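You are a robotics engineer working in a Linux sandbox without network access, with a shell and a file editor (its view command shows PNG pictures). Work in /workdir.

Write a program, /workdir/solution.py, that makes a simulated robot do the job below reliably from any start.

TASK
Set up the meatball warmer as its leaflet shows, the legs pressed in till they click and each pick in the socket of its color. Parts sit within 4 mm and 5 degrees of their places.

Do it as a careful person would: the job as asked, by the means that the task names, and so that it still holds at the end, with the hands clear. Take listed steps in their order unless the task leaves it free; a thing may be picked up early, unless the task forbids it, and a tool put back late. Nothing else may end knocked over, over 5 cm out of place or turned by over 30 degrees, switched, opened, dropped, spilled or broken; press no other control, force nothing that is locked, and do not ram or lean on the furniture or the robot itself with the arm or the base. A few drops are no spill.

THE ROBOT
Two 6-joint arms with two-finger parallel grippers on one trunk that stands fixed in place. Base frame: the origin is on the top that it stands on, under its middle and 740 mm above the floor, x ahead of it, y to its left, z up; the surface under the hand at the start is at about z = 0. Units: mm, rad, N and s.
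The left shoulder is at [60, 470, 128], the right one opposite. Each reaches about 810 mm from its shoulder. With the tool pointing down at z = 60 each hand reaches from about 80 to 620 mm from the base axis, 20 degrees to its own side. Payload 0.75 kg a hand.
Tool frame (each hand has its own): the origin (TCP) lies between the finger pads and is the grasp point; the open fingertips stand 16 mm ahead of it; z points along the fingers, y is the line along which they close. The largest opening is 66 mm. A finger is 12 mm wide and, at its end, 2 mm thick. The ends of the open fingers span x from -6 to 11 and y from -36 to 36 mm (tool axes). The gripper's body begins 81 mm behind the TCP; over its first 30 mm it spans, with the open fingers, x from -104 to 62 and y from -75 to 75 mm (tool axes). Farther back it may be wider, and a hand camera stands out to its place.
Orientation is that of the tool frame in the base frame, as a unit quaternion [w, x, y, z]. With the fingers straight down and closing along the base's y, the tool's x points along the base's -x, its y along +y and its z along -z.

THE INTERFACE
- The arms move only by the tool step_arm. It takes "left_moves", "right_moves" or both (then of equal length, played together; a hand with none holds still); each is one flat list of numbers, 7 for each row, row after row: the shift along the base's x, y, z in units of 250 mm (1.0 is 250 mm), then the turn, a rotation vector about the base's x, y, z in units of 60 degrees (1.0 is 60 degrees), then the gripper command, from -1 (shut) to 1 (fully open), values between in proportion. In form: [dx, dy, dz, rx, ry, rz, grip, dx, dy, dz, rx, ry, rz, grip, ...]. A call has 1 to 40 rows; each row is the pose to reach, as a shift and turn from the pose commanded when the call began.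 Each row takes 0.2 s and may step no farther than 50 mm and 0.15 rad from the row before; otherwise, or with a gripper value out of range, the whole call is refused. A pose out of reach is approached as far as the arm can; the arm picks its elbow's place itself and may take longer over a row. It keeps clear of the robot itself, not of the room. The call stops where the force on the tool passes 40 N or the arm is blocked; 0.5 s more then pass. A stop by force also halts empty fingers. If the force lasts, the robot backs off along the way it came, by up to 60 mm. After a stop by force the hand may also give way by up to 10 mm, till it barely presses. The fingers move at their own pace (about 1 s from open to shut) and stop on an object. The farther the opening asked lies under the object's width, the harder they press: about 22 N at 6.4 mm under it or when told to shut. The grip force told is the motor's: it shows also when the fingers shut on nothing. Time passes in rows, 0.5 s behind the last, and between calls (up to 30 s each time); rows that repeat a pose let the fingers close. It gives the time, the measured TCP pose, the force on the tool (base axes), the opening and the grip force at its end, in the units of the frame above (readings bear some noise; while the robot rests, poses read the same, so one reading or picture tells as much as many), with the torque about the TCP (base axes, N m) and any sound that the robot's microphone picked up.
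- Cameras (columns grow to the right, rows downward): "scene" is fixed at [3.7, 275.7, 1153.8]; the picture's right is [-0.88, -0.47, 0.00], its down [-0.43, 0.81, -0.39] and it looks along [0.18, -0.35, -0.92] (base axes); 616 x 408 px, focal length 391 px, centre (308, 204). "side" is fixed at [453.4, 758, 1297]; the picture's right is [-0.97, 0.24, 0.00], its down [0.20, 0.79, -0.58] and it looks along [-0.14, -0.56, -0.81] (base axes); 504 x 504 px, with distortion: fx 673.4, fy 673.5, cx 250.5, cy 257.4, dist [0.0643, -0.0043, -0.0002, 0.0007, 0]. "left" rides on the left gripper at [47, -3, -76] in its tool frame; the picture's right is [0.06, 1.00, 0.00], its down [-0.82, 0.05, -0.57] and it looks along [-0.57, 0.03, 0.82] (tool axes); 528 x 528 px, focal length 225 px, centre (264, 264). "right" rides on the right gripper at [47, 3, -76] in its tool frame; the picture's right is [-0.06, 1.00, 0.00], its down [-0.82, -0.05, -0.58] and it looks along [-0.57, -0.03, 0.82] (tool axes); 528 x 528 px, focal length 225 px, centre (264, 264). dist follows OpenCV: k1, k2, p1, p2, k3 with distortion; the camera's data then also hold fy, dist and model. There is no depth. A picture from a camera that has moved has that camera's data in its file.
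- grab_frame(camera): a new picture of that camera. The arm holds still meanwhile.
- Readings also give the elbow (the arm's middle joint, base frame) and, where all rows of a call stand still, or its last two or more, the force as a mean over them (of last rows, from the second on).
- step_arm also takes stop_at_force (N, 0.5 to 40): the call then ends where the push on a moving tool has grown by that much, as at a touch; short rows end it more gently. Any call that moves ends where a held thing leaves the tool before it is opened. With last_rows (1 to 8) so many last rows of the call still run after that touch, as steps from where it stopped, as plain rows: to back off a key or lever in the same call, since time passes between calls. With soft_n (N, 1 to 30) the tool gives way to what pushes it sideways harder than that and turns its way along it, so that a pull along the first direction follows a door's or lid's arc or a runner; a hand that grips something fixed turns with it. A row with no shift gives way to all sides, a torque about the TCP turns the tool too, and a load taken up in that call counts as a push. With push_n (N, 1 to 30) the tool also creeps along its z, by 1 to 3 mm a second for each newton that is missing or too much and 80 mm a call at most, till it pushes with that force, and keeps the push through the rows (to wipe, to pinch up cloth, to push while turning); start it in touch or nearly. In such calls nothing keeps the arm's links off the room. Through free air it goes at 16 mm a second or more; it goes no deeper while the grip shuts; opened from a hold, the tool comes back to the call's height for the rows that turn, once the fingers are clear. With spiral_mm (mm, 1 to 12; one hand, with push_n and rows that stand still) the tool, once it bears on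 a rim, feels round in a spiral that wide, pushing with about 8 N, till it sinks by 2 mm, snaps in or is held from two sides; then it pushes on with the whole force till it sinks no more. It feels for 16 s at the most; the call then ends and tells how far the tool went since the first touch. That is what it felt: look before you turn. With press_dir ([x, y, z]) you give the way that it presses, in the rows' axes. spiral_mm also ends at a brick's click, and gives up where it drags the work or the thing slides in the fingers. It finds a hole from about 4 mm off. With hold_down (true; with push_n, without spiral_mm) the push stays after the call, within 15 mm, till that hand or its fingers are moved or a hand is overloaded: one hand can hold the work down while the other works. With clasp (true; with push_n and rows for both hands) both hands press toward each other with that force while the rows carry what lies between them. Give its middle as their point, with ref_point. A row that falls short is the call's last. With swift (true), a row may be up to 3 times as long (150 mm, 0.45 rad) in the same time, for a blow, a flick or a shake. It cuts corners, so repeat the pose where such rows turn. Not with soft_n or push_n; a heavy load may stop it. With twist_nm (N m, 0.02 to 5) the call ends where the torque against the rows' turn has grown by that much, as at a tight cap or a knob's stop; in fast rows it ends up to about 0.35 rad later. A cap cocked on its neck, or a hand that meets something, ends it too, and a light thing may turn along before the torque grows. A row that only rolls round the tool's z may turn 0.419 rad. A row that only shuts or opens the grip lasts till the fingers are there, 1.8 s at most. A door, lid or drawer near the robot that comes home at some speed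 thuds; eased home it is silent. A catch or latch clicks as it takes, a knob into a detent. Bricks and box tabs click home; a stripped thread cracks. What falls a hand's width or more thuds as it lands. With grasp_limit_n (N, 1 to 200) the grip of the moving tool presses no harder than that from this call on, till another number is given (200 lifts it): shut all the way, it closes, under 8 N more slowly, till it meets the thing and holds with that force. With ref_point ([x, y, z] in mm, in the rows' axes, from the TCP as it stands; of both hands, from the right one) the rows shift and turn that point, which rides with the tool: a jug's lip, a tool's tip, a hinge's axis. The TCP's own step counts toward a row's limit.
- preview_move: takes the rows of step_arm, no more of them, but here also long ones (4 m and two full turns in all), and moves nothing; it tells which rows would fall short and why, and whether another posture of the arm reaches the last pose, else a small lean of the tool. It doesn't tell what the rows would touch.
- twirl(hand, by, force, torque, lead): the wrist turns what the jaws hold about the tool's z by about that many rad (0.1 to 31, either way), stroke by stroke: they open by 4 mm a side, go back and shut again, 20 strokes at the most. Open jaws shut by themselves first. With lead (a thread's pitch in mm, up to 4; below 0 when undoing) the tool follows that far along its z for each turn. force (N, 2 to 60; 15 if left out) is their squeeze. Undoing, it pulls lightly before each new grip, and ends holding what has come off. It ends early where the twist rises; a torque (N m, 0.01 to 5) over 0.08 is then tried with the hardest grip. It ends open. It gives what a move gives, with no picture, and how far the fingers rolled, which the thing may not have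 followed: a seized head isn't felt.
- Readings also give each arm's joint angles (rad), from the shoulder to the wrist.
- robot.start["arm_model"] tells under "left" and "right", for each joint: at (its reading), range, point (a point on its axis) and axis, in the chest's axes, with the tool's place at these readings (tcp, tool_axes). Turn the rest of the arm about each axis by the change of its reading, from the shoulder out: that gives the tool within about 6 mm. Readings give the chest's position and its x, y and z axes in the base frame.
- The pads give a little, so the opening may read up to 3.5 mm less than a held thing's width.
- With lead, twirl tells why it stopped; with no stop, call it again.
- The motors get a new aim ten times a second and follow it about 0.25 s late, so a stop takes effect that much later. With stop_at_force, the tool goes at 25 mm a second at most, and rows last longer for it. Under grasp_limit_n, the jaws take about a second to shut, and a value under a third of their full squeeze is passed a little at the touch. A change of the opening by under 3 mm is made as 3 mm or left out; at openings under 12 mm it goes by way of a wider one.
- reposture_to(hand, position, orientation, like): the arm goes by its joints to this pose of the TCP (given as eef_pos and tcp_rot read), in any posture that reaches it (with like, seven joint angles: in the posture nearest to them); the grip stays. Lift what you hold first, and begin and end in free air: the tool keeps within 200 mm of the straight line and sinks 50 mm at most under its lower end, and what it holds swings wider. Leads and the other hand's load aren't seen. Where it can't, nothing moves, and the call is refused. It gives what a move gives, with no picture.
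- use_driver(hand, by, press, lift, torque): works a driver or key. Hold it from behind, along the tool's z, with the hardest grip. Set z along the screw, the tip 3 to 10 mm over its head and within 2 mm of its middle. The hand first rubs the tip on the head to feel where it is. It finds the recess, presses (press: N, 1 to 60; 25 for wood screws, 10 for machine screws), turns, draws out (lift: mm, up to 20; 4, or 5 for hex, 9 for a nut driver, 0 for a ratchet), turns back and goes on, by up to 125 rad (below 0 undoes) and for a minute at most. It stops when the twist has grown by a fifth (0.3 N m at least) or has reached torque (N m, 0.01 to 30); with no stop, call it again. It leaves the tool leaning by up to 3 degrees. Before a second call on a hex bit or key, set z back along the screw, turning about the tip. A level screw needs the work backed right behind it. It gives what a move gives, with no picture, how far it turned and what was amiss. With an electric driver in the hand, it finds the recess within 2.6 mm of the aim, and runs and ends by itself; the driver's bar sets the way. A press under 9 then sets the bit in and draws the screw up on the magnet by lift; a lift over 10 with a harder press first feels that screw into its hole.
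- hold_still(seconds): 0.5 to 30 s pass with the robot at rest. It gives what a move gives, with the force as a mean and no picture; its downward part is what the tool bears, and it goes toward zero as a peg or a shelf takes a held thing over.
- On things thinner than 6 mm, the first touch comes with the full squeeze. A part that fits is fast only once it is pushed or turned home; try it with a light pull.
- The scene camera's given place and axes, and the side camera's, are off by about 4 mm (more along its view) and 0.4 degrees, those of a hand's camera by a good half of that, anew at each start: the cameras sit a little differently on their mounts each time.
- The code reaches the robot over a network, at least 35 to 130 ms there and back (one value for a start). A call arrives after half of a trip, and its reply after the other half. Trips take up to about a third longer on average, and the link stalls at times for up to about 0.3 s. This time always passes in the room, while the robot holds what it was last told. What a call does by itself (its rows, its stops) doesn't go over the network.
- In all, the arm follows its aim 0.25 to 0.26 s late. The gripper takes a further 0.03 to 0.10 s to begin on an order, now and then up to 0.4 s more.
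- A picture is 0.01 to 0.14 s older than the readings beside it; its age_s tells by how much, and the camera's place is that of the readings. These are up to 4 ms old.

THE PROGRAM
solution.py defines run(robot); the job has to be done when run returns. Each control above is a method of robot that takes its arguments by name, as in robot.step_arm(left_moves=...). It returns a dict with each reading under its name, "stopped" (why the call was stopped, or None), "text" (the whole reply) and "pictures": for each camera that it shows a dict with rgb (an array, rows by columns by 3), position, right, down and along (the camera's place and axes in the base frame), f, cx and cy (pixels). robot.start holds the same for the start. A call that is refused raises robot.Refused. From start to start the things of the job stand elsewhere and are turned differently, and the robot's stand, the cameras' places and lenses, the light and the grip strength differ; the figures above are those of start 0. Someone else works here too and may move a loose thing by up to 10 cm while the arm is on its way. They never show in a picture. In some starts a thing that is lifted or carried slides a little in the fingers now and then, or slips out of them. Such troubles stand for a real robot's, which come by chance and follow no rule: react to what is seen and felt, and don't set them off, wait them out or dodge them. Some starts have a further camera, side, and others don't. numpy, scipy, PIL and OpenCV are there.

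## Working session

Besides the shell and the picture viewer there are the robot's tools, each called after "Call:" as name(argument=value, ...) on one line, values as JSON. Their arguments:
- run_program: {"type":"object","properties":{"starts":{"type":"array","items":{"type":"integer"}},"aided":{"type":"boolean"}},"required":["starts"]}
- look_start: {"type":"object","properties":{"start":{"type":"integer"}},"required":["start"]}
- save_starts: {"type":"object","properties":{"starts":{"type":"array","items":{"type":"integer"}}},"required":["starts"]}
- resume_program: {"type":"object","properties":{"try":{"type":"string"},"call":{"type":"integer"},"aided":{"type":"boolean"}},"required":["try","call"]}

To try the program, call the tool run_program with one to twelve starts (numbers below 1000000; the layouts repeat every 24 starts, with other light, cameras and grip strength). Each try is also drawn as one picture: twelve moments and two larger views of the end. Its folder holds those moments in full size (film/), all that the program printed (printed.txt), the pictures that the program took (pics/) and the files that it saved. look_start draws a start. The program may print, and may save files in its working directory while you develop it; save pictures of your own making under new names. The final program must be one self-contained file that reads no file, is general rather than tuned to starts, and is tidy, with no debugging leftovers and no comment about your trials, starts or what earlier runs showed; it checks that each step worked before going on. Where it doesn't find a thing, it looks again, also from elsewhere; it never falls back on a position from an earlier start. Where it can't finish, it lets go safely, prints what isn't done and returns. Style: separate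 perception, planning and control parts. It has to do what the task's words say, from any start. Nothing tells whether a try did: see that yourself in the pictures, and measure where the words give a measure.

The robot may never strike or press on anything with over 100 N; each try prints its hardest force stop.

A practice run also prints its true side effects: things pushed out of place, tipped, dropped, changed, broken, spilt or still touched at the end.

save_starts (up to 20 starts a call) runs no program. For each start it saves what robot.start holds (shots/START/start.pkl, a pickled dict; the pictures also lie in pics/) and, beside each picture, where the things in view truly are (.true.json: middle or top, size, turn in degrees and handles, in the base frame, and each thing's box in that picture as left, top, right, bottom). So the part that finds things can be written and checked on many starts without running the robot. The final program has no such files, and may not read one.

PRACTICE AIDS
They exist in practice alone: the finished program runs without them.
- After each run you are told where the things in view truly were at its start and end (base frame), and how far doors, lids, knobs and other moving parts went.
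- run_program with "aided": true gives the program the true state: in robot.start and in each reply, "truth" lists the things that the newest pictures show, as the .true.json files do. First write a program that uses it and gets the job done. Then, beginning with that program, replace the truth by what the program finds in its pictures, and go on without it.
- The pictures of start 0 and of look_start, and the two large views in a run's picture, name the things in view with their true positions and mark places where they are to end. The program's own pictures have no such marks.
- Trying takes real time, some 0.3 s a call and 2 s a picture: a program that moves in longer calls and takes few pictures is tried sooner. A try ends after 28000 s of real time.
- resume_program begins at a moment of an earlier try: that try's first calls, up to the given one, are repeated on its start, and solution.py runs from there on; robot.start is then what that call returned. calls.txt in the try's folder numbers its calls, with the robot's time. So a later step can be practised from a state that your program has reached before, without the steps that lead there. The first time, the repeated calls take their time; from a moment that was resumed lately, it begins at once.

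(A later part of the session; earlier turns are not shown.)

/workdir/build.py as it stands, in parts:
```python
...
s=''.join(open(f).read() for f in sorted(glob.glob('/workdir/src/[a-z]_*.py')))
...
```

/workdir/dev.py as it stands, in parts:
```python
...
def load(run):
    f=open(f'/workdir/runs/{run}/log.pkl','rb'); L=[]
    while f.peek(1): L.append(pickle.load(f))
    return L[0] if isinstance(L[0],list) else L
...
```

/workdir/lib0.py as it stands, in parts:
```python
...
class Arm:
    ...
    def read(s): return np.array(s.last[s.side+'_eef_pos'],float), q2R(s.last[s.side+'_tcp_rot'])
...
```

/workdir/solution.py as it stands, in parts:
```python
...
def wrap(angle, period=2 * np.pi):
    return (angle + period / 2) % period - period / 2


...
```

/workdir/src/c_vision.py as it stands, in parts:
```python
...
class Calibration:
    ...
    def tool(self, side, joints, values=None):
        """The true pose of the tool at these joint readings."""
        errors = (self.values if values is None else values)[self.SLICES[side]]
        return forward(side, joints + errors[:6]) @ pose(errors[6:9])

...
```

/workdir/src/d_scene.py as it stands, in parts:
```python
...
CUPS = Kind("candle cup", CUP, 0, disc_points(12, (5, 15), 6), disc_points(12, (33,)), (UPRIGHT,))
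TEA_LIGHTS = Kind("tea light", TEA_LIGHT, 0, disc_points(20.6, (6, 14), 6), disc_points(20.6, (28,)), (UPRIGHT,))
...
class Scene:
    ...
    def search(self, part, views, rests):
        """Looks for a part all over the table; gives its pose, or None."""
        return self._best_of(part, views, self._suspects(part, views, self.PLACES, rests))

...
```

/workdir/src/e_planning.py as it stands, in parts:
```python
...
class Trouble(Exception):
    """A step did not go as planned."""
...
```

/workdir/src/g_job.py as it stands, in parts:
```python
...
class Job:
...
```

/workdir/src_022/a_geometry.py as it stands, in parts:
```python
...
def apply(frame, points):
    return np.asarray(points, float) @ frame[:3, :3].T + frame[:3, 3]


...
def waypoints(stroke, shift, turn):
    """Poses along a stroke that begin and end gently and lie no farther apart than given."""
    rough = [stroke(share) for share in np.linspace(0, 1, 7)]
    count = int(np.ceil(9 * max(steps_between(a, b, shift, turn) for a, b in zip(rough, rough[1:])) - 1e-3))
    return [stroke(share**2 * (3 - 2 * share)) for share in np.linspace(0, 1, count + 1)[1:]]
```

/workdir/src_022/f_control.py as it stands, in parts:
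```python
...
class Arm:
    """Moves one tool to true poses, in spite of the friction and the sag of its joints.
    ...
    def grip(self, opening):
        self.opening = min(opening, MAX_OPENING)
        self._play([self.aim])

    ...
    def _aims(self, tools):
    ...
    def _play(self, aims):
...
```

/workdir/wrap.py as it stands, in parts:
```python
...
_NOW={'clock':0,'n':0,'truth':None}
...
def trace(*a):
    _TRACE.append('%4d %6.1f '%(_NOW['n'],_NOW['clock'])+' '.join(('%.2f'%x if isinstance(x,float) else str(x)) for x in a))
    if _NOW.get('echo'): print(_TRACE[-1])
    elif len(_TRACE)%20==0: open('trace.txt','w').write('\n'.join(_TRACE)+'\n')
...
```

Call:
run_program(starts=[2030,2031,2035,3003,3001,3058,3021,3019], aided=true)

```text
start 2030: the program ran to its end; ended at 1537 s after 1037 calls; force stops 0; side effects: none; picture: runs/027_start2030/film.png
truly, at the start (base frame, mm): candle cup middle [188.0, -524.0, 17.0], turned -151.0 degrees; tea light middle [373.0, -523.0, 21.0], turned -95.0 degrees; candle cup middle [302.0, -532.0, 16.0], turned 91.0 degrees; tea light middle [430.0, -527.0, 21.0], turned 171.0 degrees; pot ring middle [209.0, 287.0, 15.0], turned 15.0 degrees; small pot middle [393.0, 276.0, 45.0], turned -76.0 degrees; pot lid middle [301.0, 150.0, 31.0], turned 104.0 degrees; green pick middle [268.0, -370.0, 16.0], turned -105.0 degrees; white pick middle [308.0, -370.0, 16.0], turned -105.0 degrees; red pick middle [348.0, -371.0, 16.0], turned -105.0 degrees; orange pick middle [388.0, -372.0, 16.0], turned -105.0 degrees; blue pick middle [428.0, -373.0, 16.0], turned -105.0 degrees; yellow pick middle [468.0, -373.0, 16.0], turned -105.0 degrees; leg middle [214.0, -301.0, 46.0], turned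 89.0 degrees; leg middle [213.0, -356.0, 46.0], turned 89.0 degrees; leg middle [212.0, -411.0, 46.0], turned 89.0 degrees
truly, at the end (base frame, mm): candle cup middle [342.0, -126.0, 28.0], turned -42.0 degrees; tea light middle [342.0, -126.0, 36.0], turned -18.0 degrees; candle cup middle [342.0, -72.0, 28.0], turned -132.0 degrees; tea light middle [342.0, -72.0, 36.0], turned -114.0 degrees; pot ring middle [331.0, -94.0, 90.0], turned 30.0 degrees; small pot middle [334.0, -101.0, 122.0], turned 179.0 degrees; pot lid middle [335.0, -101.0, 170.0], turned 144.0 degrees; green pick middle [388.0, 17.0, 84.0], turned 90.0 degrees; white pick middle [390.0, -213.0, 84.0], turned -90.0 degrees; red pick middle [277.0, 15.0, 84.0], turned 89.0 degrees; orange pick middle [337.0, -214.0, 83.0], turned -90.0 degrees; blue pick middle [280.0, -217.0, 83.0], turned -91.0 degrees; yellow pick middle [332.0, 16.0, 84.0], turned 90.0 degrees; leg middle [301.0, -43.0, 58.0], turned 90.0 degrees; leg middle [400.0, -100.0, 58.0], turned 78.0 degrees; leg middle [301.0, -157.0, 58.0], turned -12.0 degrees
Trying again, as the right arm was stopped (stopped in row 6 (right hand): the held thing left the tool; the commanded pose is now the measured one).
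The warmer is set up.

start 2031: the program ran to its end; ended at 1461 s after 972 calls; force stops 0; side effects: none; picture: runs/027_start2031/film.png
truly, at the start (base frame, mm): candle cup middle [135.0, -274.0, 7.0], turned 41.0 degrees; tea light middle [402.0, -486.0, 18.0], turned 85.0 degrees; candle cup middle [327.0, -454.0, 17.0], turned -63.0 degrees; tea light middle [473.0, -463.0, 21.0], turned 20.0 degrees; pot ring middle [180.0, 339.0, 13.0], turned 1.0 degrees; small pot middle [419.0, 272.0, 45.0], turned -89.0 degrees; pot lid middle [300.0, 170.0, 31.0], turned 91.0 degrees; green pick middle [274.0, -323.0, 16.0], turned -100.0 degrees; white pick middle [314.0, -323.0, 16.0], turned -100.0 degrees; red pick middle [354.0, -323.0, 16.0], turned -100.0 degrees; orange pick middle [394.0, -323.0, 16.0], turned -100.0 degrees; blue pick middle [434.0, -323.0, 16.0], turned -100.0 degrees; yellow pick middle [474.0, -323.0, 16.0], turned -100.0 degrees; leg middle [219.0, -255.0, 46.0], turned 90.0 degrees; leg middle [219.0, -310.0, 46.0], turned 90.0 degrees; leg middle [219.0, -365.0, 46.0], turned 90.0 degrees
truly, at the end (base frame, mm): candle cup middle [343.0, -22.0, 28.0], turned 12.0 degrees; tea light middle [342.0, -75.0, 36.0], turned 101.0 degrees; candle cup middle [342.0, -76.0, 28.0], turned -7.0 degrees; tea light middle [343.0, -22.0, 36.0], turned 106.0 degrees; pot ring middle [330.0, -56.0, 90.0], turned 150.0 degrees; small pot middle [335.0, -49.0, 122.0], turned 180.0 degrees; pot lid middle [334.0, -49.0, 170.0], turned 171.0 degrees; green pick middle [390.0, 68.0, 83.0], turned 89.0 degrees; white pick middle [390.0, -167.0, 84.0], turned -90.0 degrees; red pick middle [281.0, 63.0, 83.0], turned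 90.0 degrees; orange pick middle [336.0, -163.0, 83.0], turned -89.0 degrees; blue pick middle [276.0, -166.0, 83.0], turned -89.0 degrees; yellow pick middle [335.0, 64.0, 84.0], turned 89.0 degrees; leg middle [400.0, -50.0, 58.0], turned 80.0 degrees; leg middle [301.0, -107.0, 58.0], turned 98.0 degrees; leg middle [301.0, 7.0, 58.0], turned 133.0 degrees
The warmer is set up.

start 2035: the program ran to its end; ended at 1546 s after 1040 calls; force stops 0; side effects: none; picture: runs/027_start2035/film.png
truly, at the start (base frame, mm): candle cup middle [241.0, -440.0, 14.0], turned -114.0 degrees; tea light middle [384.0, -390.0, 21.0], turned 90.0 degrees; candle cup middle [309.0, -390.0, 17.0], turned 90.0 degrees; tea light middle [447.0, -427.0, 21.0], turned -88.0 degrees; pot ring middle [245.0, 425.0, 15.0], turned 146.0 degrees; small pot middle [442.0, 416.0, 45.0], turned -122.0 degrees; pot lid middle [303.0, 235.0, 31.0], turned 88.0 degrees; green pick middle [274.0, -272.0, 16.0], turned -102.0 degrees; white pick middle [314.0, -272.0, 16.0], turned -102.0 degrees; red pick middle [354.0, -272.0, 16.0], turned -102.0 degrees; orange pick middle [394.0, -272.0, 16.0], turned -102.0 degrees; blue pick middle [434.0, -272.0, 16.0], turned -102.0 degrees; yellow pick middle [474.0, -272.0, 16.0], turned -102.0 degrees; leg middle [219.0, -205.0, 46.0], turned 90.0 degrees; leg middle [219.0, -260.0, 46.0], turned 90.0 degrees; leg middle [219.0, -315.0, 46.0], turned 90.0 degrees
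truly, at the end (base frame, mm): candle cup middle [342.0, -26.0, 28.0], turned 66.0 degrees; tea light middle [342.0, -27.0, 36.0], turned 137.0 degrees; candle cup middle [343.0, 28.0, 28.0], turned 120.0 degrees; tea light middle [343.0, 29.0, 36.0], turned -34.0 degrees; pot ring middle [330.0, -6.0, 90.0], turned 150.0 degrees; small pot middle [334.0, 1.0, 122.0], turned 180.0 degrees; pot lid middle [334.0, 0.0, 170.0], turned 106.0 degrees; green pick middle [390.0, 118.0, 83.0], turned 89.0 degrees; white pick middle [391.0, -113.0, 83.0], turned -90.0 degrees; red pick middle [281.0, 117.0, 83.0], turned 90.0 degrees; orange pick middle [335.0, -114.0, 84.0], turned -91.0 degrees; blue pick middle [279.0, -117.0, 83.0], turned -90.0 degrees; yellow pick middle [337.0, 116.0, 83.0], turned 89.0 degrees; leg middle [301.0, -57.0, 58.0], turned 92.0 degrees; leg middle [400.0, 0.0, 58.0], turned 28.0 degrees; leg middle [301.0, 57.0, 58.0], turned 59.0 degrees
Trying again, as the left arm was stopped (stopped in row 7 (left hand): the held thing left the tool; the commanded pose is now the measured one).
The warmer is set up.

start 3003: the program ran to its end; ended at 1426 s after 996 calls; force stops 0; side effects: none; picture: runs/027_start3003/film.png
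truly, at the start (base frame, mm): candle cup middle [150.0, -305.0, 13.0], turned -107.0 degrees; tea light middle [373.0, -434.0, 21.0], turned 93.0 degrees; candle cup middle [298.0, -438.0, 17.0], turned 93.0 degrees; tea light middle [460.0, -455.0, 21.0], turned 61.0 degrees; pot ring middle [233.0, 402.0, 12.0], turned -19.0 degrees; small pot middle [411.0, 291.0, 45.0], turned -88.0 degrees; pot lid middle [295.0, 186.0, 31.0], turned 92.0 degrees; green pick middle [257.0, -322.0, 16.0], turned -101.0 degrees; white pick middle [297.0, -320.0, 16.0], turned -101.0 degrees; red pick middle [337.0, -318.0, 16.0], turned -101.0 degrees; orange pick middle [377.0, -316.0, 16.0], turned -101.0 degrees; blue pick middle [417.0, -314.0, 16.0], turned -101.0 degrees; yellow pick middle [457.0, -312.0, 16.0], turned -101.0 degrees; leg middle [199.0, -257.0, 46.0], turned 93.0 degrees; leg middle [202.0, -312.0, 46.0], turned 93.0 degrees; leg middle [204.0, -367.0, 46.0], turned 93.0 degrees
truly, at the end (base frame, mm): candle cup middle [342.0, -76.0, 28.0], turned -48.0 degrees; tea light middle [343.0, -75.0, 36.0], turned 154.0 degrees; candle cup middle [342.0, -22.0, 28.0], turned -178.0 degrees; tea light middle [341.0, -22.0, 36.0], turned 148.0 degrees; pot ring middle [331.0, -43.0, 90.0], turned 30.0 degrees; small pot middle [334.0, -50.0, 122.0], turned 180.0 degrees; pot lid middle [335.0, -50.0, 170.0], turned 155.0 degrees; green pick middle [390.0, 67.0, 84.0], turned 90.0 degrees; white pick middle [387.0, -166.0, 83.0], turned -91.0 degrees; red pick middle [281.0, 66.0, 84.0], turned 94.0 degrees; orange pick middle [332.0, -167.0, 83.0], turned -91.0 degrees; blue pick middle [280.0, -167.0, 84.0], turned -91.0 degrees; yellow pick middle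 [335.0, 65.0, 84.0], turned 90.0 degrees; leg middle [301.0, 7.0, 58.0], turned 150.0 degrees; leg middle [301.0, -107.0, 58.0], turned 90.0 degrees; leg middle [400.0, -50.0, 58.0], turned 15.0 degrees
Trying again, as the left arm was stopped (stopped in row 10 (left hand): the held thing left the tool; the commanded pose is now the measured one).
The warmer is set up.

start 3001: the program ran to its end; ended at 1451 s after 951 calls; force stops 0; side effects: none; picture: runs/027_start3001/film.png
truly, at the start (base frame, mm): candle cup middle [215.0, -489.0, 14.0], turned 105.0 degrees; tea light middle [384.0, -440.0, 21.0], turned 90.0 degrees; candle cup middle [309.0, -440.0, 17.0], turned 90.0 degrees; tea light middle [456.0, -440.0, 21.0], turned 90.0 degrees; pot ring middle [233.0, 342.0, 15.0], turned -82.0 degrees; small pot middle [402.0, 338.0, 45.0], turned -82.0 degrees; pot lid middle [298.0, 222.0, 31.0], turned 98.0 degrees; green pick middle [274.0, -323.0, 16.0], turned -103.0 degrees; white pick middle [314.0, -323.0, 16.0], turned -103.0 degrees; red pick middle [354.0, -323.0, 16.0], turned -103.0 degrees; orange pick middle [394.0, -323.0, 16.0], turned -103.0 degrees; blue pick middle [434.0, -323.0, 16.0], turned -103.0 degrees; yellow pick middle [474.0, -323.0, 16.0], turned -103.0 degrees; leg middle [219.0, -255.0, 46.0], turned 90.0 degrees; leg middle [219.0, -310.0, 46.0], turned 90.0 degrees; leg middle [219.0, -365.0, 46.0], turned 90.0 degrees
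truly, at the end (base frame, mm): candle cup middle [342.0, -23.0, 28.0], turned -107.0 degrees; tea light middle [343.0, -76.0, 36.0], turned 157.0 degrees; candle cup middle [343.0, -77.0, 28.0], turned 150.0 degrees; tea light middle [342.0, -22.0, 36.0], turned 153.0 degrees; pot ring middle [330.0, -56.0, 90.0], turned 150.0 degrees; small pot middle [335.0, -49.0, 122.0], turned -179.0 degrees; pot lid middle [335.0, -50.0, 170.0], turned 156.0 degrees; green pick middle [392.0, 66.0, 83.0], turned 89.0 degrees; white pick middle [388.0, -167.0, 83.0], turned -90.0 degrees; red pick middle [279.0, 64.0, 84.0], turned 90.0 degrees; orange pick middle [336.0, -167.0, 83.0], turned -91.0 degrees; blue pick middle [280.0, -167.0, 83.0], turned -90.0 degrees; yellow pick middle [332.0, 65.0, 84.0], turned 90.0 degrees; leg middle [301.0, 7.0, 58.0], turned 102.0 degrees; leg middle [400.0, -50.0, 58.0], turned 85.0 degrees; leg middle [301.0, -107.0, 58.0], turned 120.0 degrees
The warmer is set up.

start 3058: the program ran to its end; ended at 1507 s after 1010 calls; force stops 0; side effects: none; picture: runs/027_start3058/film.png
truly, at the start (base frame, mm): candle cup middle [141.0, -317.0, 7.0], turned -138.0 degrees; tea light middle [384.0, -440.0, 21.0], turned 90.0 degrees; candle cup middle [309.0, -440.0, 17.0], turned 90.0 degrees; tea light middle [479.0, -439.0, 21.0], turned 21.0 degrees; pot ring middle [256.0, 369.0, 15.0], turned -159.0 degrees; small pot middle [434.0, 280.0, 45.0], turned -90.0 degrees; pot lid middle [314.0, 180.0, 31.0], turned 90.0 degrees; green pick middle [274.0, -323.0, 16.0], turned -101.0 degrees; white pick middle [314.0, -323.0, 16.0], turned -101.0 degrees; red pick middle [354.0, -323.0, 16.0], turned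 -101.0 degrees; orange pick middle [394.0, -323.0, 16.0], turned -101.0 degrees; blue pick middle [434.0, -323.0, 16.0], turned -101.0 degrees; yellow pick middle [474.0, -323.0, 16.0], turned -101.0 degrees; leg middle [219.0, -255.0, 46.0], turned 90.0 degrees; leg middle [219.0, -310.0, 46.0], turned 90.0 degrees; leg middle [219.0, -365.0, 46.0], turned 90.0 degrees
truly, at the end (base frame, mm): candle cup middle [343.0, -77.0, 28.0], turned -96.0 degrees; tea light middle [342.0, -76.0, 36.0], turned 162.0 degrees; candle cup middle [341.0, -24.0, 28.0], turned -172.0 degrees; tea light middle [342.0, -23.0, 36.0], turned 111.0 degrees; pot ring middle [342.0, -50.0, 90.0], turned -90.0 degrees; small pot middle [335.0, -49.0, 122.0], turned 180.0 degrees; pot lid middle [335.0, -50.0, 170.0], turned 153.0 degrees; green pick middle [387.0, 67.0, 83.0], turned 91.0 degrees; white pick middle [387.0, -167.0, 83.0], turned -91.0 degrees; red pick middle [277.0, 66.0, 84.0], turned 90.0 degrees; orange pick middle [337.0, -166.0, 83.0], turned -91.0 degrees; blue pick middle [278.0, -166.0, 84.0], turned -90.0 degrees; yellow pick middle [336.0, 66.0, 83.0], turned 90.0 degrees; leg middle [400.0, -50.0, 58.0], turned 83.0 degrees; leg middle [301.0, 7.0, 58.0], turned 135.0 degrees; leg middle [301.0, -107.0, 58.0], turned 117.0 degrees
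The warmer is set up.

start 3021: the program ran to its end; ended at 1472 s after 967 calls; force stops 0; side effects: none; picture: runs/027_start3021/film.png
truly, at the start (base frame, mm): candle cup middle [171.0, -232.0, 13.0], turned 2.0 degrees; tea light middle [375.0, -474.0, 21.0], turned -169.0 degrees; candle cup middle [309.0, -485.0, 15.0], turned -77.0 degrees; tea light middle [487.0, -447.0, 21.0], turned 64.0 degrees; pot ring middle [158.0, 307.0, 13.0], turned 0.0 degrees; small pot middle [387.0, 366.0, 45.0], turned -35.0 degrees; pot lid middle [300.0, 183.0, 31.0], turned 89.0 degrees; green pick middle [274.0, -322.0, 16.0], turned -104.0 degrees; white pick middle [314.0, -322.0, 16.0], turned -104.0 degrees; red pick middle [354.0, -322.0, 16.0], turned -104.0 degrees; orange pick middle [394.0, -322.0, 16.0], turned -104.0 degrees; blue pick middle [434.0, -322.0, 16.0], turned -104.0 degrees; yellow pick middle [474.0, -322.0, 16.0], turned -104.0 degrees; leg middle [219.0, -255.0, 46.0], turned 90.0 degrees; leg middle [219.0, -310.0, 46.0], turned 90.0 degrees; leg middle [219.0, -365.0, 46.0], turned 90.0 degrees
truly, at the end (base frame, mm): candle cup middle [342.0, -77.0, 28.0], turned 88.0 degrees; tea light middle [341.0, -77.0, 36.0], turned -109.0 degrees; candle cup middle [342.0, -22.0, 28.0], turned 46.0 degrees; tea light middle [342.0, -22.0, 36.0], turned 123.0 degrees; pot ring middle [331.0, -56.0, 90.0], turned 150.0 degrees; small pot middle [334.0, -50.0, 122.0], turned 1.0 degrees; pot lid middle [334.0, -51.0, 170.0], turned 155.0 degrees; green pick middle [391.0, 67.0, 83.0], turned 89.0 degrees; white pick middle [387.0, -166.0, 83.0], turned -90.0 degrees; red pick middle [281.0, 66.0, 83.0], turned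 89.0 degrees; orange pick middle [335.0, -167.0, 83.0], turned -91.0 degrees; blue pick middle [280.0, -167.0, 83.0], turned -91.0 degrees; yellow pick middle [335.0, 63.0, 83.0], turned 91.0 degrees; leg middle [400.0, -50.0, 58.0], turned 77.0 degrees; leg middle [301.0, -107.0, 58.0], turned 101.0 degrees; leg middle [301.0, 7.0, 58.0], turned 163.0 degrees
The warmer is set up.

start 3019: the program ran to its end; ended at 1514 s after 971 calls; force stops 0; side effects: none; picture: runs/027_start3019/film.png
truly, at the start (base frame, mm): candle cup middle [241.0, -440.0, 14.0], turned -114.0 degrees; tea light middle [384.0, -390.0, 21.0], turned 90.0 degrees; candle cup middle [309.0, -390.0, 17.0], turned 90.0 degrees; tea light middle [447.0, -427.0, 21.0], turned -88.0 degrees; pot ring middle [245.0, 425.0, 15.0], turned 146.0 degrees; small pot middle [442.0, 416.0, 45.0], turned -122.0 degrees; pot lid middle [303.0, 235.0, 31.0], turned 88.0 degrees; green pick middle [274.0, -272.0, 16.0], turned -102.0 degrees; white pick middle [314.0, -272.0, 16.0], turned -102.0 degrees; red pick middle [354.0, -272.0, 16.0], turned -102.0 degrees; orange pick middle [394.0, -272.0, 16.0], turned -102.0 degrees; blue pick middle [434.0, -272.0, 16.0], turned -102.0 degrees; yellow pick middle [474.0, -272.0, 16.0], turned -102.0 degrees; leg middle [219.0, -205.0, 46.0], turned 90.0 degrees; leg middle [219.0, -260.0, 46.0], turned 90.0 degrees; leg middle [219.0, -315.0, 46.0], turned 90.0 degrees
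truly, at the end (base frame, mm): candle cup middle [342.0, 28.0, 28.0], turned 68.0 degrees; tea light middle [342.0, -25.0, 36.0], turned 138.0 degrees; candle cup middle [342.0, -26.0, 28.0], turned 138.0 degrees; tea light middle [342.0, 28.0, 36.0], turned -37.0 degrees; pot ring middle [330.0, -6.0, 90.0], turned 150.0 degrees; small pot middle [334.0, 1.0, 122.0], turned 180.0 degrees; pot lid middle [334.0, 0.0, 170.0], turned 135.0 degrees; green pick middle [388.0, 116.0, 84.0], turned 89.0 degrees; white pick middle [391.0, -113.0, 83.0], turned -90.0 degrees; red pick middle [278.0, 118.0, 83.0], turned 90.0 degrees; orange pick middle [335.0, -117.0, 83.0], turned -91.0 degrees; blue pick middle [280.0, -117.0, 83.0], turned -90.0 degrees; yellow pick middle [332.0, 117.0, 83.0], turned 89.0 degrees; leg middle [301.0, 57.0, 58.0], turned 123.0 degrees; leg middle [301.0, -57.0, 58.0], turned 18.0 degrees; leg middle [400.0, 0.0, 58.0], turned 28.0 degrees
The warmer is set up.
```

```bash
cd /workdir && cp -r src src_027 && python3 - <<'E'
import glob,re,collections
C=collections.Counter(); N=0
for f in sorted(glob.glob('/workdir/runs/*/trace.txt')):
    L=open(f).read().splitlines(); part=None; N+=1
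    for i,l in enumerate(L):
        m=re.search(r'(?:GRABBED|LOCATED) ([a-z ]+?) (?:width|left|right)',l)
        if m: part=m.group(1).split()[-1]
        if 'left the tool' in l or 'slipped out' in l: C[part]+=1; print(f.split('/')[-2],part,end='; ')
print(); print(N,C)
E
grep -l "left the tool" runs/*/printed.txt | wc -l; ls runs | wc -l; cat wrap.py | cut -c1-200
```

```text
012_start14 leg; 012_start14 leg; 012_start14 leg; 012_start14 leg; 012_start14 leg; 012_start14 leg; 012_start17 leg; 012_start17 leg; 012_start17 leg; 012_start2 leg; 012_start2 leg; 012_start2 leg; 013_start13 leg; 013_start13 leg; 013_start13 leg; 013_start20 ring; 013_start20 ring; 013_start20 ring; 013_start20 ring; 013_start20 ring; 013_start20 ring; 013_start20 ring; 013_start20 ring; 018_start145 ring; 018_start145 ring; 018_start145 ring; 018_start145 ring; 027_start2030 cup; 027_start2030 cup; 027_start2035 lid; 027_start2035 lid; 027_start2035 lid; 027_start2035 lid; 027_start3003 lid; 027_start3003 lid; 027_start3003 lid; 027_start3003 lid; 
81 Counter({'leg': 15, 'ring': 12, 'lid': 8, 'cup': 2})
14
128


# ---- development wrapper ----
import pickle as _pk, time as _time, traceback as _tb
_TRACE=[]
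_NOW={'clock':0,'n':0,'truth':None}
np.set_printoptions(suppress=True,linewidth=200,precision=1)
def trace(*a):
    _TRACE.append('%4d %6.1f '%(_NOW['n'],_NOW['clock'])+' '.join(('%.2f'%x if isinstance(x,float) else str(x)) for x in a))
    if _NOW.get('echo'): print(_TRACE[-1])
    elif len(_TRACE)%20==0: open('trace.txt','w').write('\n'.join(_TRACE)+'\n')
def _tw(f): return to_twist(f)/np.r_[1,1,1,DEG,DEG,DEG]
def _pack(r):
    r=dict(r)
    if r.get('pictures'): r['pictures']={k:dict(p,rgb=cv2.imencode('.png',np.asarray(p['rgb']))[1]) for k,p in r['pictures'].items()}
    return r
class _Log:
    def __init__(s): s.f=open('log.pkl','wb')
    def append(s,e): _pk.dump(e,s.f); s.f.flush()
class _Rec:
    def __init__(s,robot): s._r=robot; s.start=robot.start; s.Refused=robot.Refused; s.log=_Log(); s.log.append(('start',{},_pack(robot.start))); _NOW['truth']=robot.start.get('truth')
    def __getattr__(s,name):
        def call(**kw):
            _NOW['n']+=1
            try: r=getattr(s._r,name)(**kw)
            except s.Refused as e: s.log.append((name,kw,{'refused':str(e)})); trace('REFUSED',name,str(e)[:200]); raise
            s.log.append((name,kw,_pack(r) if not _NOW.get('fake') else 0)); _NOW['clock']=r.get('clock',_NOW['clock'])
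            if name=='grab_frame' and r.get('truth'): _NOW['truth']=r['truth']
            if name!='grab_frame':
                extra=[l for l in r['text'].split('\n') if not l.startswith(('clock','left_','right_','chest','left joints','right joints','every row','stops so far'))]
                if extra: trace(name,'|'.join(extra)[:260 if name!='preview_move' else 110])
            return r
        return call
def _hook(owner,name,after):
    if not hasattr(owner,name): return
    f=getattr(owner,name)
    def g(*a,**k):
        n=_NOW['n']
        try: r=f(*a,**k)
        except Trouble as e: trace('TROUBLE in',name,e); raise
        after(r,_NOW['n']-n,*a,**k); return r
    setattr(owner,name,g)
exec(_HOOKS)
_run=run
def run(robot):
    rec=_Rec(robot); t=_time.time()
    try: _run(rec)
    except Exception: trace(_tb.format_exc()); print(_tb.format_exc()[-700:])
    finally:
        if not _NOW.get('echo'):
            open('trace.txt','w').write('\n'.join(_TRACE)+'\n'); _pk.dump(_DUMP,open('dump.pkl','wb')); _pk.dump(_STATES,open('states.pkl','wb'))
```

```bash
cd /workdir && cat build.py && cat > drop.py <<'E'

# ---- practice only: rehearses the recovery by opening the fingers during a carry ----
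_follow=Arm.follow
def _dropping(s,strokes,pace,rest=0,touching=False):
    job=_NOW['job']
    if 'drops' not in _NOW:
        rnd=_NOW['rnd']=np.random.default_rng(int(np.asarray(job.robot.start['pictures']['scene']['rgb']).sum())+_SALT)
        of=lambda *kinds:[p for p in job.scene.parts if p.kind in kinds]
        _NOW['drops']=[p for kinds,n in _DROPS for p in rnd.choice(of(*kinds),n,replace=False)]
    if pace is Arm.CARRYING and job.load and job.load.part in _NOW['drops']:
        _NOW['drops'].remove(job.load.part)
        aims=s._aims([t for st in strokes for t in waypoints(st,*pace)])[0]; k=int(_NOW['rnd'].integers(3,12))
        s._play(aims[:k]); trace('DROPPING',job.load.part,k,len(aims),apply(s.tool@job.load.frame,job.load.part.kind.shape.centre))
        s.grip(s.width+8); raise Trouble(f'the {job.load.part} was let go for practice')
    return _follow(s,strokes,pace,rest,touching)
Arm.follow=_dropping
_fit=Job.fit
def _fit_on(s,kind,place,*a,**k):
    try: return _fit(s,kind,place,*a,**k)
    except Trouble as e:
        print('FAILED',e)
        if kind not in (CUPS,TEA_LIGHTS): raise
        return np.array(place)
Job.fit=_fit_on
Job.ATTEMPTS=6
E
```

```text
import glob,sys
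s=''.join(open(f).read() for f in sorted(glob.glob('/workdir/src/[a-z]_*.py')))
if '--dev' in sys.argv: s+='\n_HOOKS='+repr(open('/workdir/hooks.py').read())+open('/workdir/wrap.py').read()
open('/workdir/solution.py','w').write(s); compile(s,'solution.py','exec'); print(len(s.split('\n')),'lines')
```

```bash
cd /workdir && sed -i '/^Job.ATTEMPTS=6/d' drop.py && cat > build.py <<'E'
import glob,sys
s=''.join(open(f).read() for f in sorted(glob.glob('/workdir/src/[a-z]_*.py')))
if '--dev' in sys.argv: s+='\n_HOOKS='+repr(open('/workdir/hooks.py').read())+open('/workdir/wrap.py').read()
if '--drop' in sys.argv: s+='\n_SALT=0;_DROPS='+sys.argv[-1]+open('/workdir/drop.py').read()
open('/workdir/solution.py','w').write(s); compile(s,'solution.py','exec'); print(len(s.split('\n')),'lines')
E
python3 build.py --dev --drop '[((CUPS,TEA_LIGHTS),1),((LEGS,),2),((PICKS,),2)]'
```

```text
2125 lines
```

Call:
run_program(starts=[3100,3101,3102,3103,3104,3105], aided=true)

```text
start 3100: the program ran to its end; ended at 3380 s after 1392 calls; force stops 0; side effects: none; picture: runs/028_start3100/film.png
truly, at the start (base frame, mm): candle cup middle [191.0, -435.0, 15.0], turned 168.0 degrees; tea light middle [367.0, -389.0, 21.0], turned 11.0 degrees; candle cup middle [305.0, -389.0, 17.0], turned 89.0 degrees; tea light middle [452.0, -391.0, 21.0], turned 89.0 degrees; pot ring middle [241.0, 437.0, 13.0], turned 38.0 degrees; small pot middle [434.0, 330.0, 45.0], turned -90.0 degrees; pot lid middle [314.0, 230.0, 31.0], turned 90.0 degrees; green pick middle [271.0, -271.0, 16.0], turned -104.0 degrees; white pick middle [311.0, -272.0, 16.0], turned -104.0 degrees; red pick middle [351.0, -272.0, 16.0], turned -104.0 degrees; orange pick middle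 [391.0, -273.0, 16.0], turned -104.0 degrees; blue pick middle [431.0, -274.0, 16.0], turned -104.0 degrees; yellow pick middle [471.0, -274.0, 16.0], turned -104.0 degrees; leg middle [217.0, -203.0, 46.0], turned 89.0 degrees; leg middle [217.0, -258.0, 46.0], turned 89.0 degrees; leg middle [216.0, -313.0, 46.0], turned 89.0 degrees
truly, at the end (base frame, mm): candle cup middle [341.0, -26.0, 28.0], turned 36.0 degrees; tea light middle [341.0, 27.0, 36.0], turned 49.0 degrees; candle cup middle [341.0, 28.0, 28.0], turned 164.0 degrees; tea light middle [341.0, -26.0, 36.0], turned 152.0 degrees; pot ring middle [241.0, 437.0, 13.0], turned 38.0 degrees; small pot middle [434.0, 330.0, 45.0], turned -90.0 degrees; pot lid middle [314.0, 230.0, 31.0], turned 90.0 degrees; green pick middle [271.0, -271.0, 16.0], turned -92.0 degrees; white pick middle [311.0, -272.0, 16.0], turned -92.0 degrees; red pick middle [351.0, -272.0, 16.0], turned -92.0 degrees; orange pick middle [391.0, -273.0, 16.0], turned -92.0 degrees; blue pick middle [431.0, -273.0, 16.0], turned -92.0 degrees; yellow pick middle [471.0, -274.0, 16.0], turned -92.0 degrees; leg middle [301.0, 57.0, 58.0], turned 105.0 degrees; leg middle [10.0, -66.0, 7.0], turned 142.0 degrees; leg middle [216.0, -313.0, 46.0], turned 89.0 degrees
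Trying again, as the candle cup was let go for practice.
Trying again, as the right arm was stopped (stopped in row 5 (right hand): the held thing left the tool; the commanded pose is now the measured one).
Trying again, as the leg was let go for practice.
Trying again, as the leg is not seen clearly.
Trying again, as the leg is not seen clearly.
Trying again, as the leg is not seen clearly.
Trying again, as the leg is nowhere to be seen.
Trying again, as the leg is nowhere to be seen.
Trying again, as the leg is nowhere to be seen.
Trying again, as the leg is nowhere to be seen.
Trying again, as the leg is nowhere to be seen.
Trying again, as the leg is nowhere to be seen.
FAILED the leg does not get into its place
Stopping, as the leg does not get into its place.
Not done, as not in place: pot, lid, pot ring, leg, leg, red pick, orange pick, yellow pick, green pick, blue pick, white pick.

start 3101: the program ran to its end; ended at 857 s after 550 calls; force stops 0; side effects: none; picture: runs/028_start3101/film.png
truly, at the start (base frame, mm): candle cup middle [141.0, -361.0, 7.0], turned -178.0 degrees; tea light middle [384.0, -440.0, 21.0], turned 90.0 degrees; candle cup middle [301.0, -478.0, 17.0], turned -53.0 degrees; tea light middle [462.0, -462.0, 21.0], turned -60.0 degrees; pot ring middle [235.0, 363.0, 15.0], turned 12.0 degrees; small pot middle [414.0, 375.0, 45.0], turned 84.0 degrees; pot lid middle [298.0, 202.0, 31.0], turned 90.0 degrees; green pick middle [274.0, -322.0, 16.0], turned -101.0 degrees; white pick middle [314.0, -322.0, 16.0], turned -101.0 degrees; red pick middle [354.0, -322.0, 16.0], turned -101.0 degrees; orange pick middle [394.0, -322.0, 16.0], turned -101.0 degrees; blue pick middle [434.0, -322.0,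 16.0], turned -101.0 degrees; yellow pick middle [474.0, -322.0, 16.0], turned -101.0 degrees; leg middle [219.0, -255.0, 46.0], turned 90.0 degrees; leg middle [219.0, -310.0, 46.0], turned 90.0 degrees; leg middle [219.0, -365.0, 46.0], turned 90.0 degrees
truly, at the end (base frame, mm): candle cup middle [342.0, -76.0, 28.0], turned -177.0 degrees; tea light middle [343.0, -76.0, 36.0], turned 152.0 degrees; candle cup middle [341.0, -22.0, 28.0], turned 51.0 degrees; tea light middle [341.0, -23.0, 36.0], turned 20.0 degrees; pot ring middle [235.0, 363.0, 15.0], turned 12.0 degrees; small pot middle [414.0, 375.0, 45.0], turned 84.0 degrees; pot lid middle [298.0, 202.0, 31.0], turned 90.0 degrees; green pick middle [274.0, -325.0, 16.0], turned -87.0 degrees; white pick middle [322.0, -323.0, 16.0], turned 3.0 degrees; red pick middle [354.0, -322.0, 16.0], turned -86.0 degrees; orange pick middle [394.0, -322.0, 16.0], turned -86.0 degrees; blue pick middle [434.0, -322.0, 16.0], turned -86.0 degrees; yellow pick middle [474.0, -322.0, 16.0], turned -86.0 degrees; leg middle [400.0, -50.0, 58.0], turned 151.0 degrees; leg middle [301.0, 7.0, 58.0], turned 138.0 degrees; leg middle [318.0, -194.0, 8.0], turned -88.0 degrees
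Trying again, as the tea light was let go for practice.
Trying again, as the leg was let go for practice.
Trying again, as the leg was let go for practice.
Trying again, as no grasp takes the leg to its place.
Trying again, as no grasp takes the leg to its place.
Trying again, as no grasp takes the leg to its place.
Trying again, as no grasp takes the leg to its place.
Trying again, as no grasp takes the leg to its place.
Trying again, as no grasp takes the leg to its place.
Trying again, as no grasp takes the leg to its place.
Trying again, as no grasp takes the leg to its place.
Trying again, as no grasp takes the leg to its place.
FAILED the leg does not get into its place
Stopping, as the leg does not get into its place.
Not done, as not in place: pot, lid, pot ring, leg, red pick, orange pick, yellow pick, green pick, blue pick, white pick.

start 3102: the program ran to its end; ended at 2070 s after 1305 calls; force stops 0; side effects: none; picture: runs/028_start3102/film.png
truly, at the start (base frame, mm): candle cup middle [128.0, -359.0, 7.0], turned 95.0 degrees; tea light middle [384.0, -440.0, 21.0], turned 90.0 degrees; candle cup middle [309.0, -440.0, 17.0], turned 90.0 degrees; tea light middle [481.0, -435.0, 21.0], turned -142.0 degrees; pot ring middle [229.0, 375.0, 15.0], turned 164.0 degrees; small pot middle [418.0, 306.0, 45.0], turned -88.0 degrees; pot lid middle [301.0, 203.0, 31.0], turned 92.0 degrees; green pick middle [274.0, -322.0, 16.0], turned -101.0 degrees; white pick middle [314.0, -322.0, 16.0], turned -101.0 degrees; red pick middle [354.0, -322.0, 16.0], turned -101.0 degrees; orange pick middle [394.0, -322.0, 16.0], turned -101.0 degrees; blue pick middle [434.0, -322.0, 16.0], turned -101.0 degrees; yellow pick middle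 [474.0, -322.0, 16.0], turned -101.0 degrees; leg middle [219.0, -255.0, 46.0], turned 90.0 degrees; leg middle [219.0, -310.0, 46.0], turned 90.0 degrees; leg middle [219.0, -365.0, 46.0], turned 90.0 degrees
truly, at the end (base frame, mm): candle cup middle [342.0, -24.0, 28.0], turned 15.0 degrees; tea light middle [342.0, -24.0, 36.0], turned 163.0 degrees; candle cup middle [343.0, -77.0, 28.0], turned 139.0 degrees; tea light middle [344.0, -76.0, 36.0], turned -81.0 degrees; pot ring middle [331.0, -57.0, 90.0], turned 150.0 degrees; small pot middle [334.0, -51.0, 122.0], turned 180.0 degrees; pot lid middle [335.0, -51.0, 170.0], turned 156.0 degrees; green pick middle [391.0, 66.0, 84.0], turned 90.0 degrees; white pick middle [390.0, -167.0, 83.0], turned 90.0 degrees; red pick middle [280.0, 65.0, 84.0], turned 91.0 degrees; orange pick middle [336.0, -167.0, 83.0], turned -90.0 degrees; blue pick middle [279.0, -166.0, 84.0], turned 179.0 degrees; yellow pick middle [335.0, 64.0, 84.0], turned 90.0 degrees; leg middle [301.0, 7.0, 58.0], turned 93.0 degrees; leg middle [400.0, -50.0, 58.0], turned 75.0 degrees; leg middle [301.0, -107.0, 58.0], turned 116.0 degrees
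Trying again, as the tea light was let go for practice.
Trying again, as the leg was let go for practice.
Trying again, as the leg is not seen clearly.
Trying again, as the leg was let go for practice.
Trying again, as the left arm was stopped (stopped in row 7 (left hand): the held thing left the tool; the commanded pose is now the measured one).
Trying again, as the white pick was let go for practice.
Trying again, as the blue pick was let go for practice.
The warmer is set up.

start 3103: the program ran to its end; ended at 2006 s after 913 calls; force stops 0; side effects: warmer leg1 on the floor; picture: runs/028_start3103/film.png
truly, at the start (base frame, mm): candle cup middle [129.0, -340.0, 7.0], turned 2.0 degrees; tea light middle [394.0, -487.0, 18.0], turned -170.0 degrees; candle cup middle [321.0, -478.0, 17.0], turned 100.0 degrees; tea light middle [487.0, -454.0, 21.0], turned 128.0 degrees; pot ring middle [233.0, 364.0, 15.0], turned -172.0 degrees; small pot middle [415.0, 280.0, 45.0], turned -89.0 degrees; pot lid middle [296.0, 179.0, 31.0], turned 91.0 degrees; green pick middle [274.0, -322.0, 16.0], turned -100.0 degrees; white pick middle [314.0, -322.0, 16.0], turned -100.0 degrees; red pick middle [354.0, -322.0, 16.0], turned -100.0 degrees; orange pick middle [394.0, -322.0, 16.0], turned -100.0 degrees; blue pick middle [434.0, -322.0, 16.0], turned -100.0 degrees; yellow pick middle [474.0, -322.0, 16.0], turned -100.0 degrees; leg middle [219.0, -255.0, 46.0], turned 90.0 degrees; leg middle [219.0, -310.0, 46.0], turned 90.0 degrees; leg middle [219.0, -365.0, 46.0], turned 90.0 degrees
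truly, at the end (base frame, mm): candle cup middle [342.0, -76.0, 28.0], turned 144.0 degrees; tea light middle [342.0, -76.0, 36.0], turned -66.0 degrees; candle cup middle [342.0, -22.0, 28.0], turned -154.0 degrees; tea light middle [342.0, -22.0, 36.0], turned 177.0 degrees; pot ring middle [233.0, 364.0, 15.0], turned -172.0 degrees; small pot middle [415.0, 280.0, 45.0], turned -89.0 degrees; pot lid middle [296.0, 179.0, 31.0], turned 91.0 degrees; green pick middle [272.0, -329.0, 16.0], turned -86.0 degrees; white pick middle [312.0, -328.0, 16.0], turned -86.0 degrees; red pick middle [352.0, -327.0, 16.0], turned -86.0 degrees; orange pick middle [392.0, -326.0, 16.0], turned -86.0 degrees; blue pick middle [432.0, -325.0, 16.0], turned -86.0 degrees; yellow pick middle [472.0, -324.0, 16.0], turned -86.0 degrees; leg middle [301.0, 7.0, 58.0], turned -177.0 degrees; leg middle [-1095.0, 405.0, -732.0], turned 77.0 degrees; leg middle [400.0, -50.0, 58.0], turned 103.0 degrees
Trying again, as the right arm was stopped (stopped in row 7 (right hand): the held thing left the tool; the commanded pose is now the measured one).
Trying again, as the right arm was stopped (stopped in row 6 (right hand): the held thing left the tool; the commanded pose is now the measured one).
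Trying again, as the tea light was let go for practice.
Trying again, as the leg was let go for practice.
Trying again, as the leg is not seen clearly.
Trying again, as the leg is not seen clearly.
Trying again, as the leg was let go for practice.
Trying again, as the leg is not seen clearly.
Trying again, as the leg is not seen clearly.
Trying again, as no grasp takes the leg to its place.
Trying again, as no grasp takes the leg to its place.
Trying again, as no grasp takes the leg to its place.
Trying again, as no grasp takes the leg to its place.
Trying again, as no grasp takes the leg to its place.
FAILED the leg does not get into its place
Stopping, as the leg does not get into its place.
Not done, as not in place: pot, lid, pot ring, leg, red pick, orange pick, yellow pick, green pick, blue pick, white pick.

start 3104: the program ran to its end; ended at 1356 s after 710 calls; force stops 9, the hardest at 49 N; side effects: none; picture: runs/028_start3104/film.png
truly, at the start (base frame, mm): candle cup middle [144.0, -249.0, 7.0], turned 62.0 degrees; tea light middle [374.0, -423.0, 21.0], turned 163.0 degrees; candle cup middle [303.0, -405.0, 17.0], turned 91.0 degrees; tea light middle [479.0, -422.0, 21.0], turned -116.0 degrees; pot ring middle [250.0, 434.0, 15.0], turned -20.0 degrees; small pot middle [419.0, 351.0, 45.0], turned -93.0 degrees; pot lid middle [295.0, 257.0, 31.0], turned 87.0 degrees; green pick middle [265.0, -288.0, 16.0], turned -99.0 degrees; white pick middle [305.0, -287.0, 16.0], turned -99.0 degrees; red pick middle [345.0, -286.0, 16.0], turned -99.0 degrees; orange pick middle [385.0, -285.0, 16.0], turned -99.0 degrees; blue pick middle [425.0, -284.0, 16.0], turned -99.0 degrees; yellow pick middle [465.0, -283.0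, 16.0], turned -99.0 degrees; leg middle [209.0, -222.0, 46.0], turned 91.0 degrees; leg middle [210.0, -277.0, 46.0], turned 91.0 degrees; leg middle [212.0, -332.0, 46.0], turned 91.0 degrees
truly, at the end (base frame, mm): candle cup middle [342.0, 28.0, 28.0], turned -24.0 degrees; tea light middle [343.0, -26.0, 36.0], turned -127.0 degrees; candle cup middle [343.0, -26.0, 28.0], turned 146.0 degrees; tea light middle [343.0, 29.0, 36.0], turned -57.0 degrees; pot ring middle [250.0, 434.0, 15.0], turned -20.0 degrees; small pot middle [419.0, 351.0, 45.0], turned -93.0 degrees; pot lid middle [295.0, 257.0, 31.0], turned 87.0 degrees; green pick middle [265.0, -288.0, 16.0], turned -90.0 degrees; white pick middle [305.0, -287.0, 16.0], turned -90.0 degrees; red pick middle [345.0, -286.0, 16.0], turned -90.0 degrees; orange pick middle [385.0, -285.0, 16.0], turned -90.0 degrees; blue pick middle [425.0, -284.0, 16.0], turned -90.0 degrees; yellow pick middle [465.0, -283.0, 16.0], turned -90.0 degrees; leg middle [258.0, -132.0, 28.0], turned -3.0 degrees; leg middle [210.0, -277.0, 46.0], turned 91.0 degrees; leg middle [301.0, 57.0, 58.0], turned 113.0 degrees
Trying again, as the candle cup has been moved.
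Trying again, as the candle cup was let go for practice.
Trying again, as the leg was let go for practice.
Trying again, as the leg does not go into its place.
Trying again, as the leg was let go for practice.
Trying again, as the right arm was stopped (stopped in row 4 (right hand): the force on the tool passed its limit at 42 N (the readings are from after the stop); the commanded pose is now the measured one).
Trying again, as the right arm was stopped (stopped in row 3 (right hand): the force on the tool passed its limit at 49 N (the readings are from after the stop); the commanded pose is now the measured one).
Trying again, as the right arm was stopped (stopped in row 3 (right hand): the force on the tool passed its limit at 48 N (the readings are from after the stop); the commanded pose is now the measured one).
Trying again, as the right arm was stopped (stopped in row 3 (right hand): the force on the tool passed its limit at 48 N (the readings are from after the stop); the commanded pose is now the measured one).
Trying again, as the right arm was stopped (stopped in row 3 (right hand): the force on the tool passed its limit at 47 N (the readings are from after the stop); the commanded pose is now the measured one).
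Trying again, as the right arm was stopped (stopped in row 3 (right hand): the force on the tool passed its limit at 48 N (the readings are from after the stop); the commanded pose is now the measured one).
Trying again, as the right arm was stopped (stopped in row 3 (right hand): the force on the tool passed its limit at 49 N (the readings are from after the stop); the commanded pose is now the measured one).
Trying again, as the right arm was stopped (stopped in row 3 (right hand): the force on the tool passed its limit at 48 N (the readings are from after the stop); the commanded pose is now the measured one).
Trying again, as the right arm was stopped (stopped in row 3 (right hand): the force on the tool passed its limit at 48 N (the readings are from after the stop); the commanded pose is now the measured one).
FAILED the leg does not get into its place
Stopping, as the leg does not get into its place.
Not done, as not in place: pot, lid, pot ring, leg, leg, red pick, orange pick, yellow pick, green pick, blue pick, white pick.

start 3105: the program ran to its end; ended at 2045 s after 1261 calls; force stops 0; side effects: none; picture: runs/028_start3105/film.png
truly, at the start (base frame, mm): candle cup middle [213.0, -486.0, 15.0], turned -163.0 degrees; tea light middle [384.0, -440.0, 21.0], turned 90.0 degrees; candle cup middle [309.0, -440.0, 17.0], turned 90.0 degrees; tea light middle [456.0, -440.0, 21.0], turned 90.0 degrees; pot ring middle [252.0, 383.0, 14.0], turned -80.0 degrees; small pot middle [434.0, 280.0, 45.0], turned -90.0 degrees; pot lid middle [314.0, 180.0, 31.0], turned 90.0 degrees; green pick middle [274.0, -322.0, 16.0], turned -103.0 degrees; white pick middle [314.0, -322.0, 16.0], turned -103.0 degrees; red pick middle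 [354.0, -322.0, 16.0], turned -103.0 degrees; orange pick middle [394.0, -322.0, 16.0], turned -103.0 degrees; blue pick middle [434.0, -322.0, 16.0], turned -103.0 degrees; yellow pick middle [474.0, -322.0, 16.0], turned -103.0 degrees; leg middle [219.0, -255.0, 46.0], turned 90.0 degrees; leg middle [219.0, -310.0, 46.0], turned 90.0 degrees; leg middle [219.0, -365.0, 46.0], turned 90.0 degrees
truly, at the end (base frame, mm): candle cup middle [342.0, -76.0, 28.0], turned 17.0 degrees; tea light middle [342.0, -76.0, 36.0], turned 137.0 degrees; candle cup middle [341.0, -23.0, 28.0], turned -170.0 degrees; tea light middle [341.0, -23.0, 36.0], turned 176.0 degrees; pot ring middle [331.0, -57.0, 90.0], turned 150.0 degrees; small pot middle [334.0, -49.0, 122.0], turned 178.0 degrees; pot lid middle [333.0, -49.0, 170.0], turned 161.0 degrees; green pick middle [389.0, 68.0, 83.0], turned 90.0 degrees; white pick middle [388.0, -167.0, 84.0], turned -90.0 degrees; red pick middle [280.0, 64.0, 84.0], turned 90.0 degrees; orange pick middle [333.0, -163.0, 84.0], turned 0.0 degrees; blue pick middle [277.0, -163.0, 83.0], turned -90.0 degrees; yellow pick middle [336.0, 67.0, 83.0], turned 91.0 degrees; leg middle [301.0, 7.0, 58.0], turned 118.0 degrees; leg middle [301.0, -107.0, 58.0], turned 106.0 degrees; leg middle [400.0, -50.0, 58.0], turned -77.0 degrees
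Trying again, as the fingers missed the candle cup.
Trying again, as the tea light was let go for practice.
Trying again, as the leg was let go for practice.
Trying again, as the leg was let go for practice.
Trying again, as the red pick was let go for practice.
Trying again, as the orange pick was let go for practice.
The warmer is set up.
```

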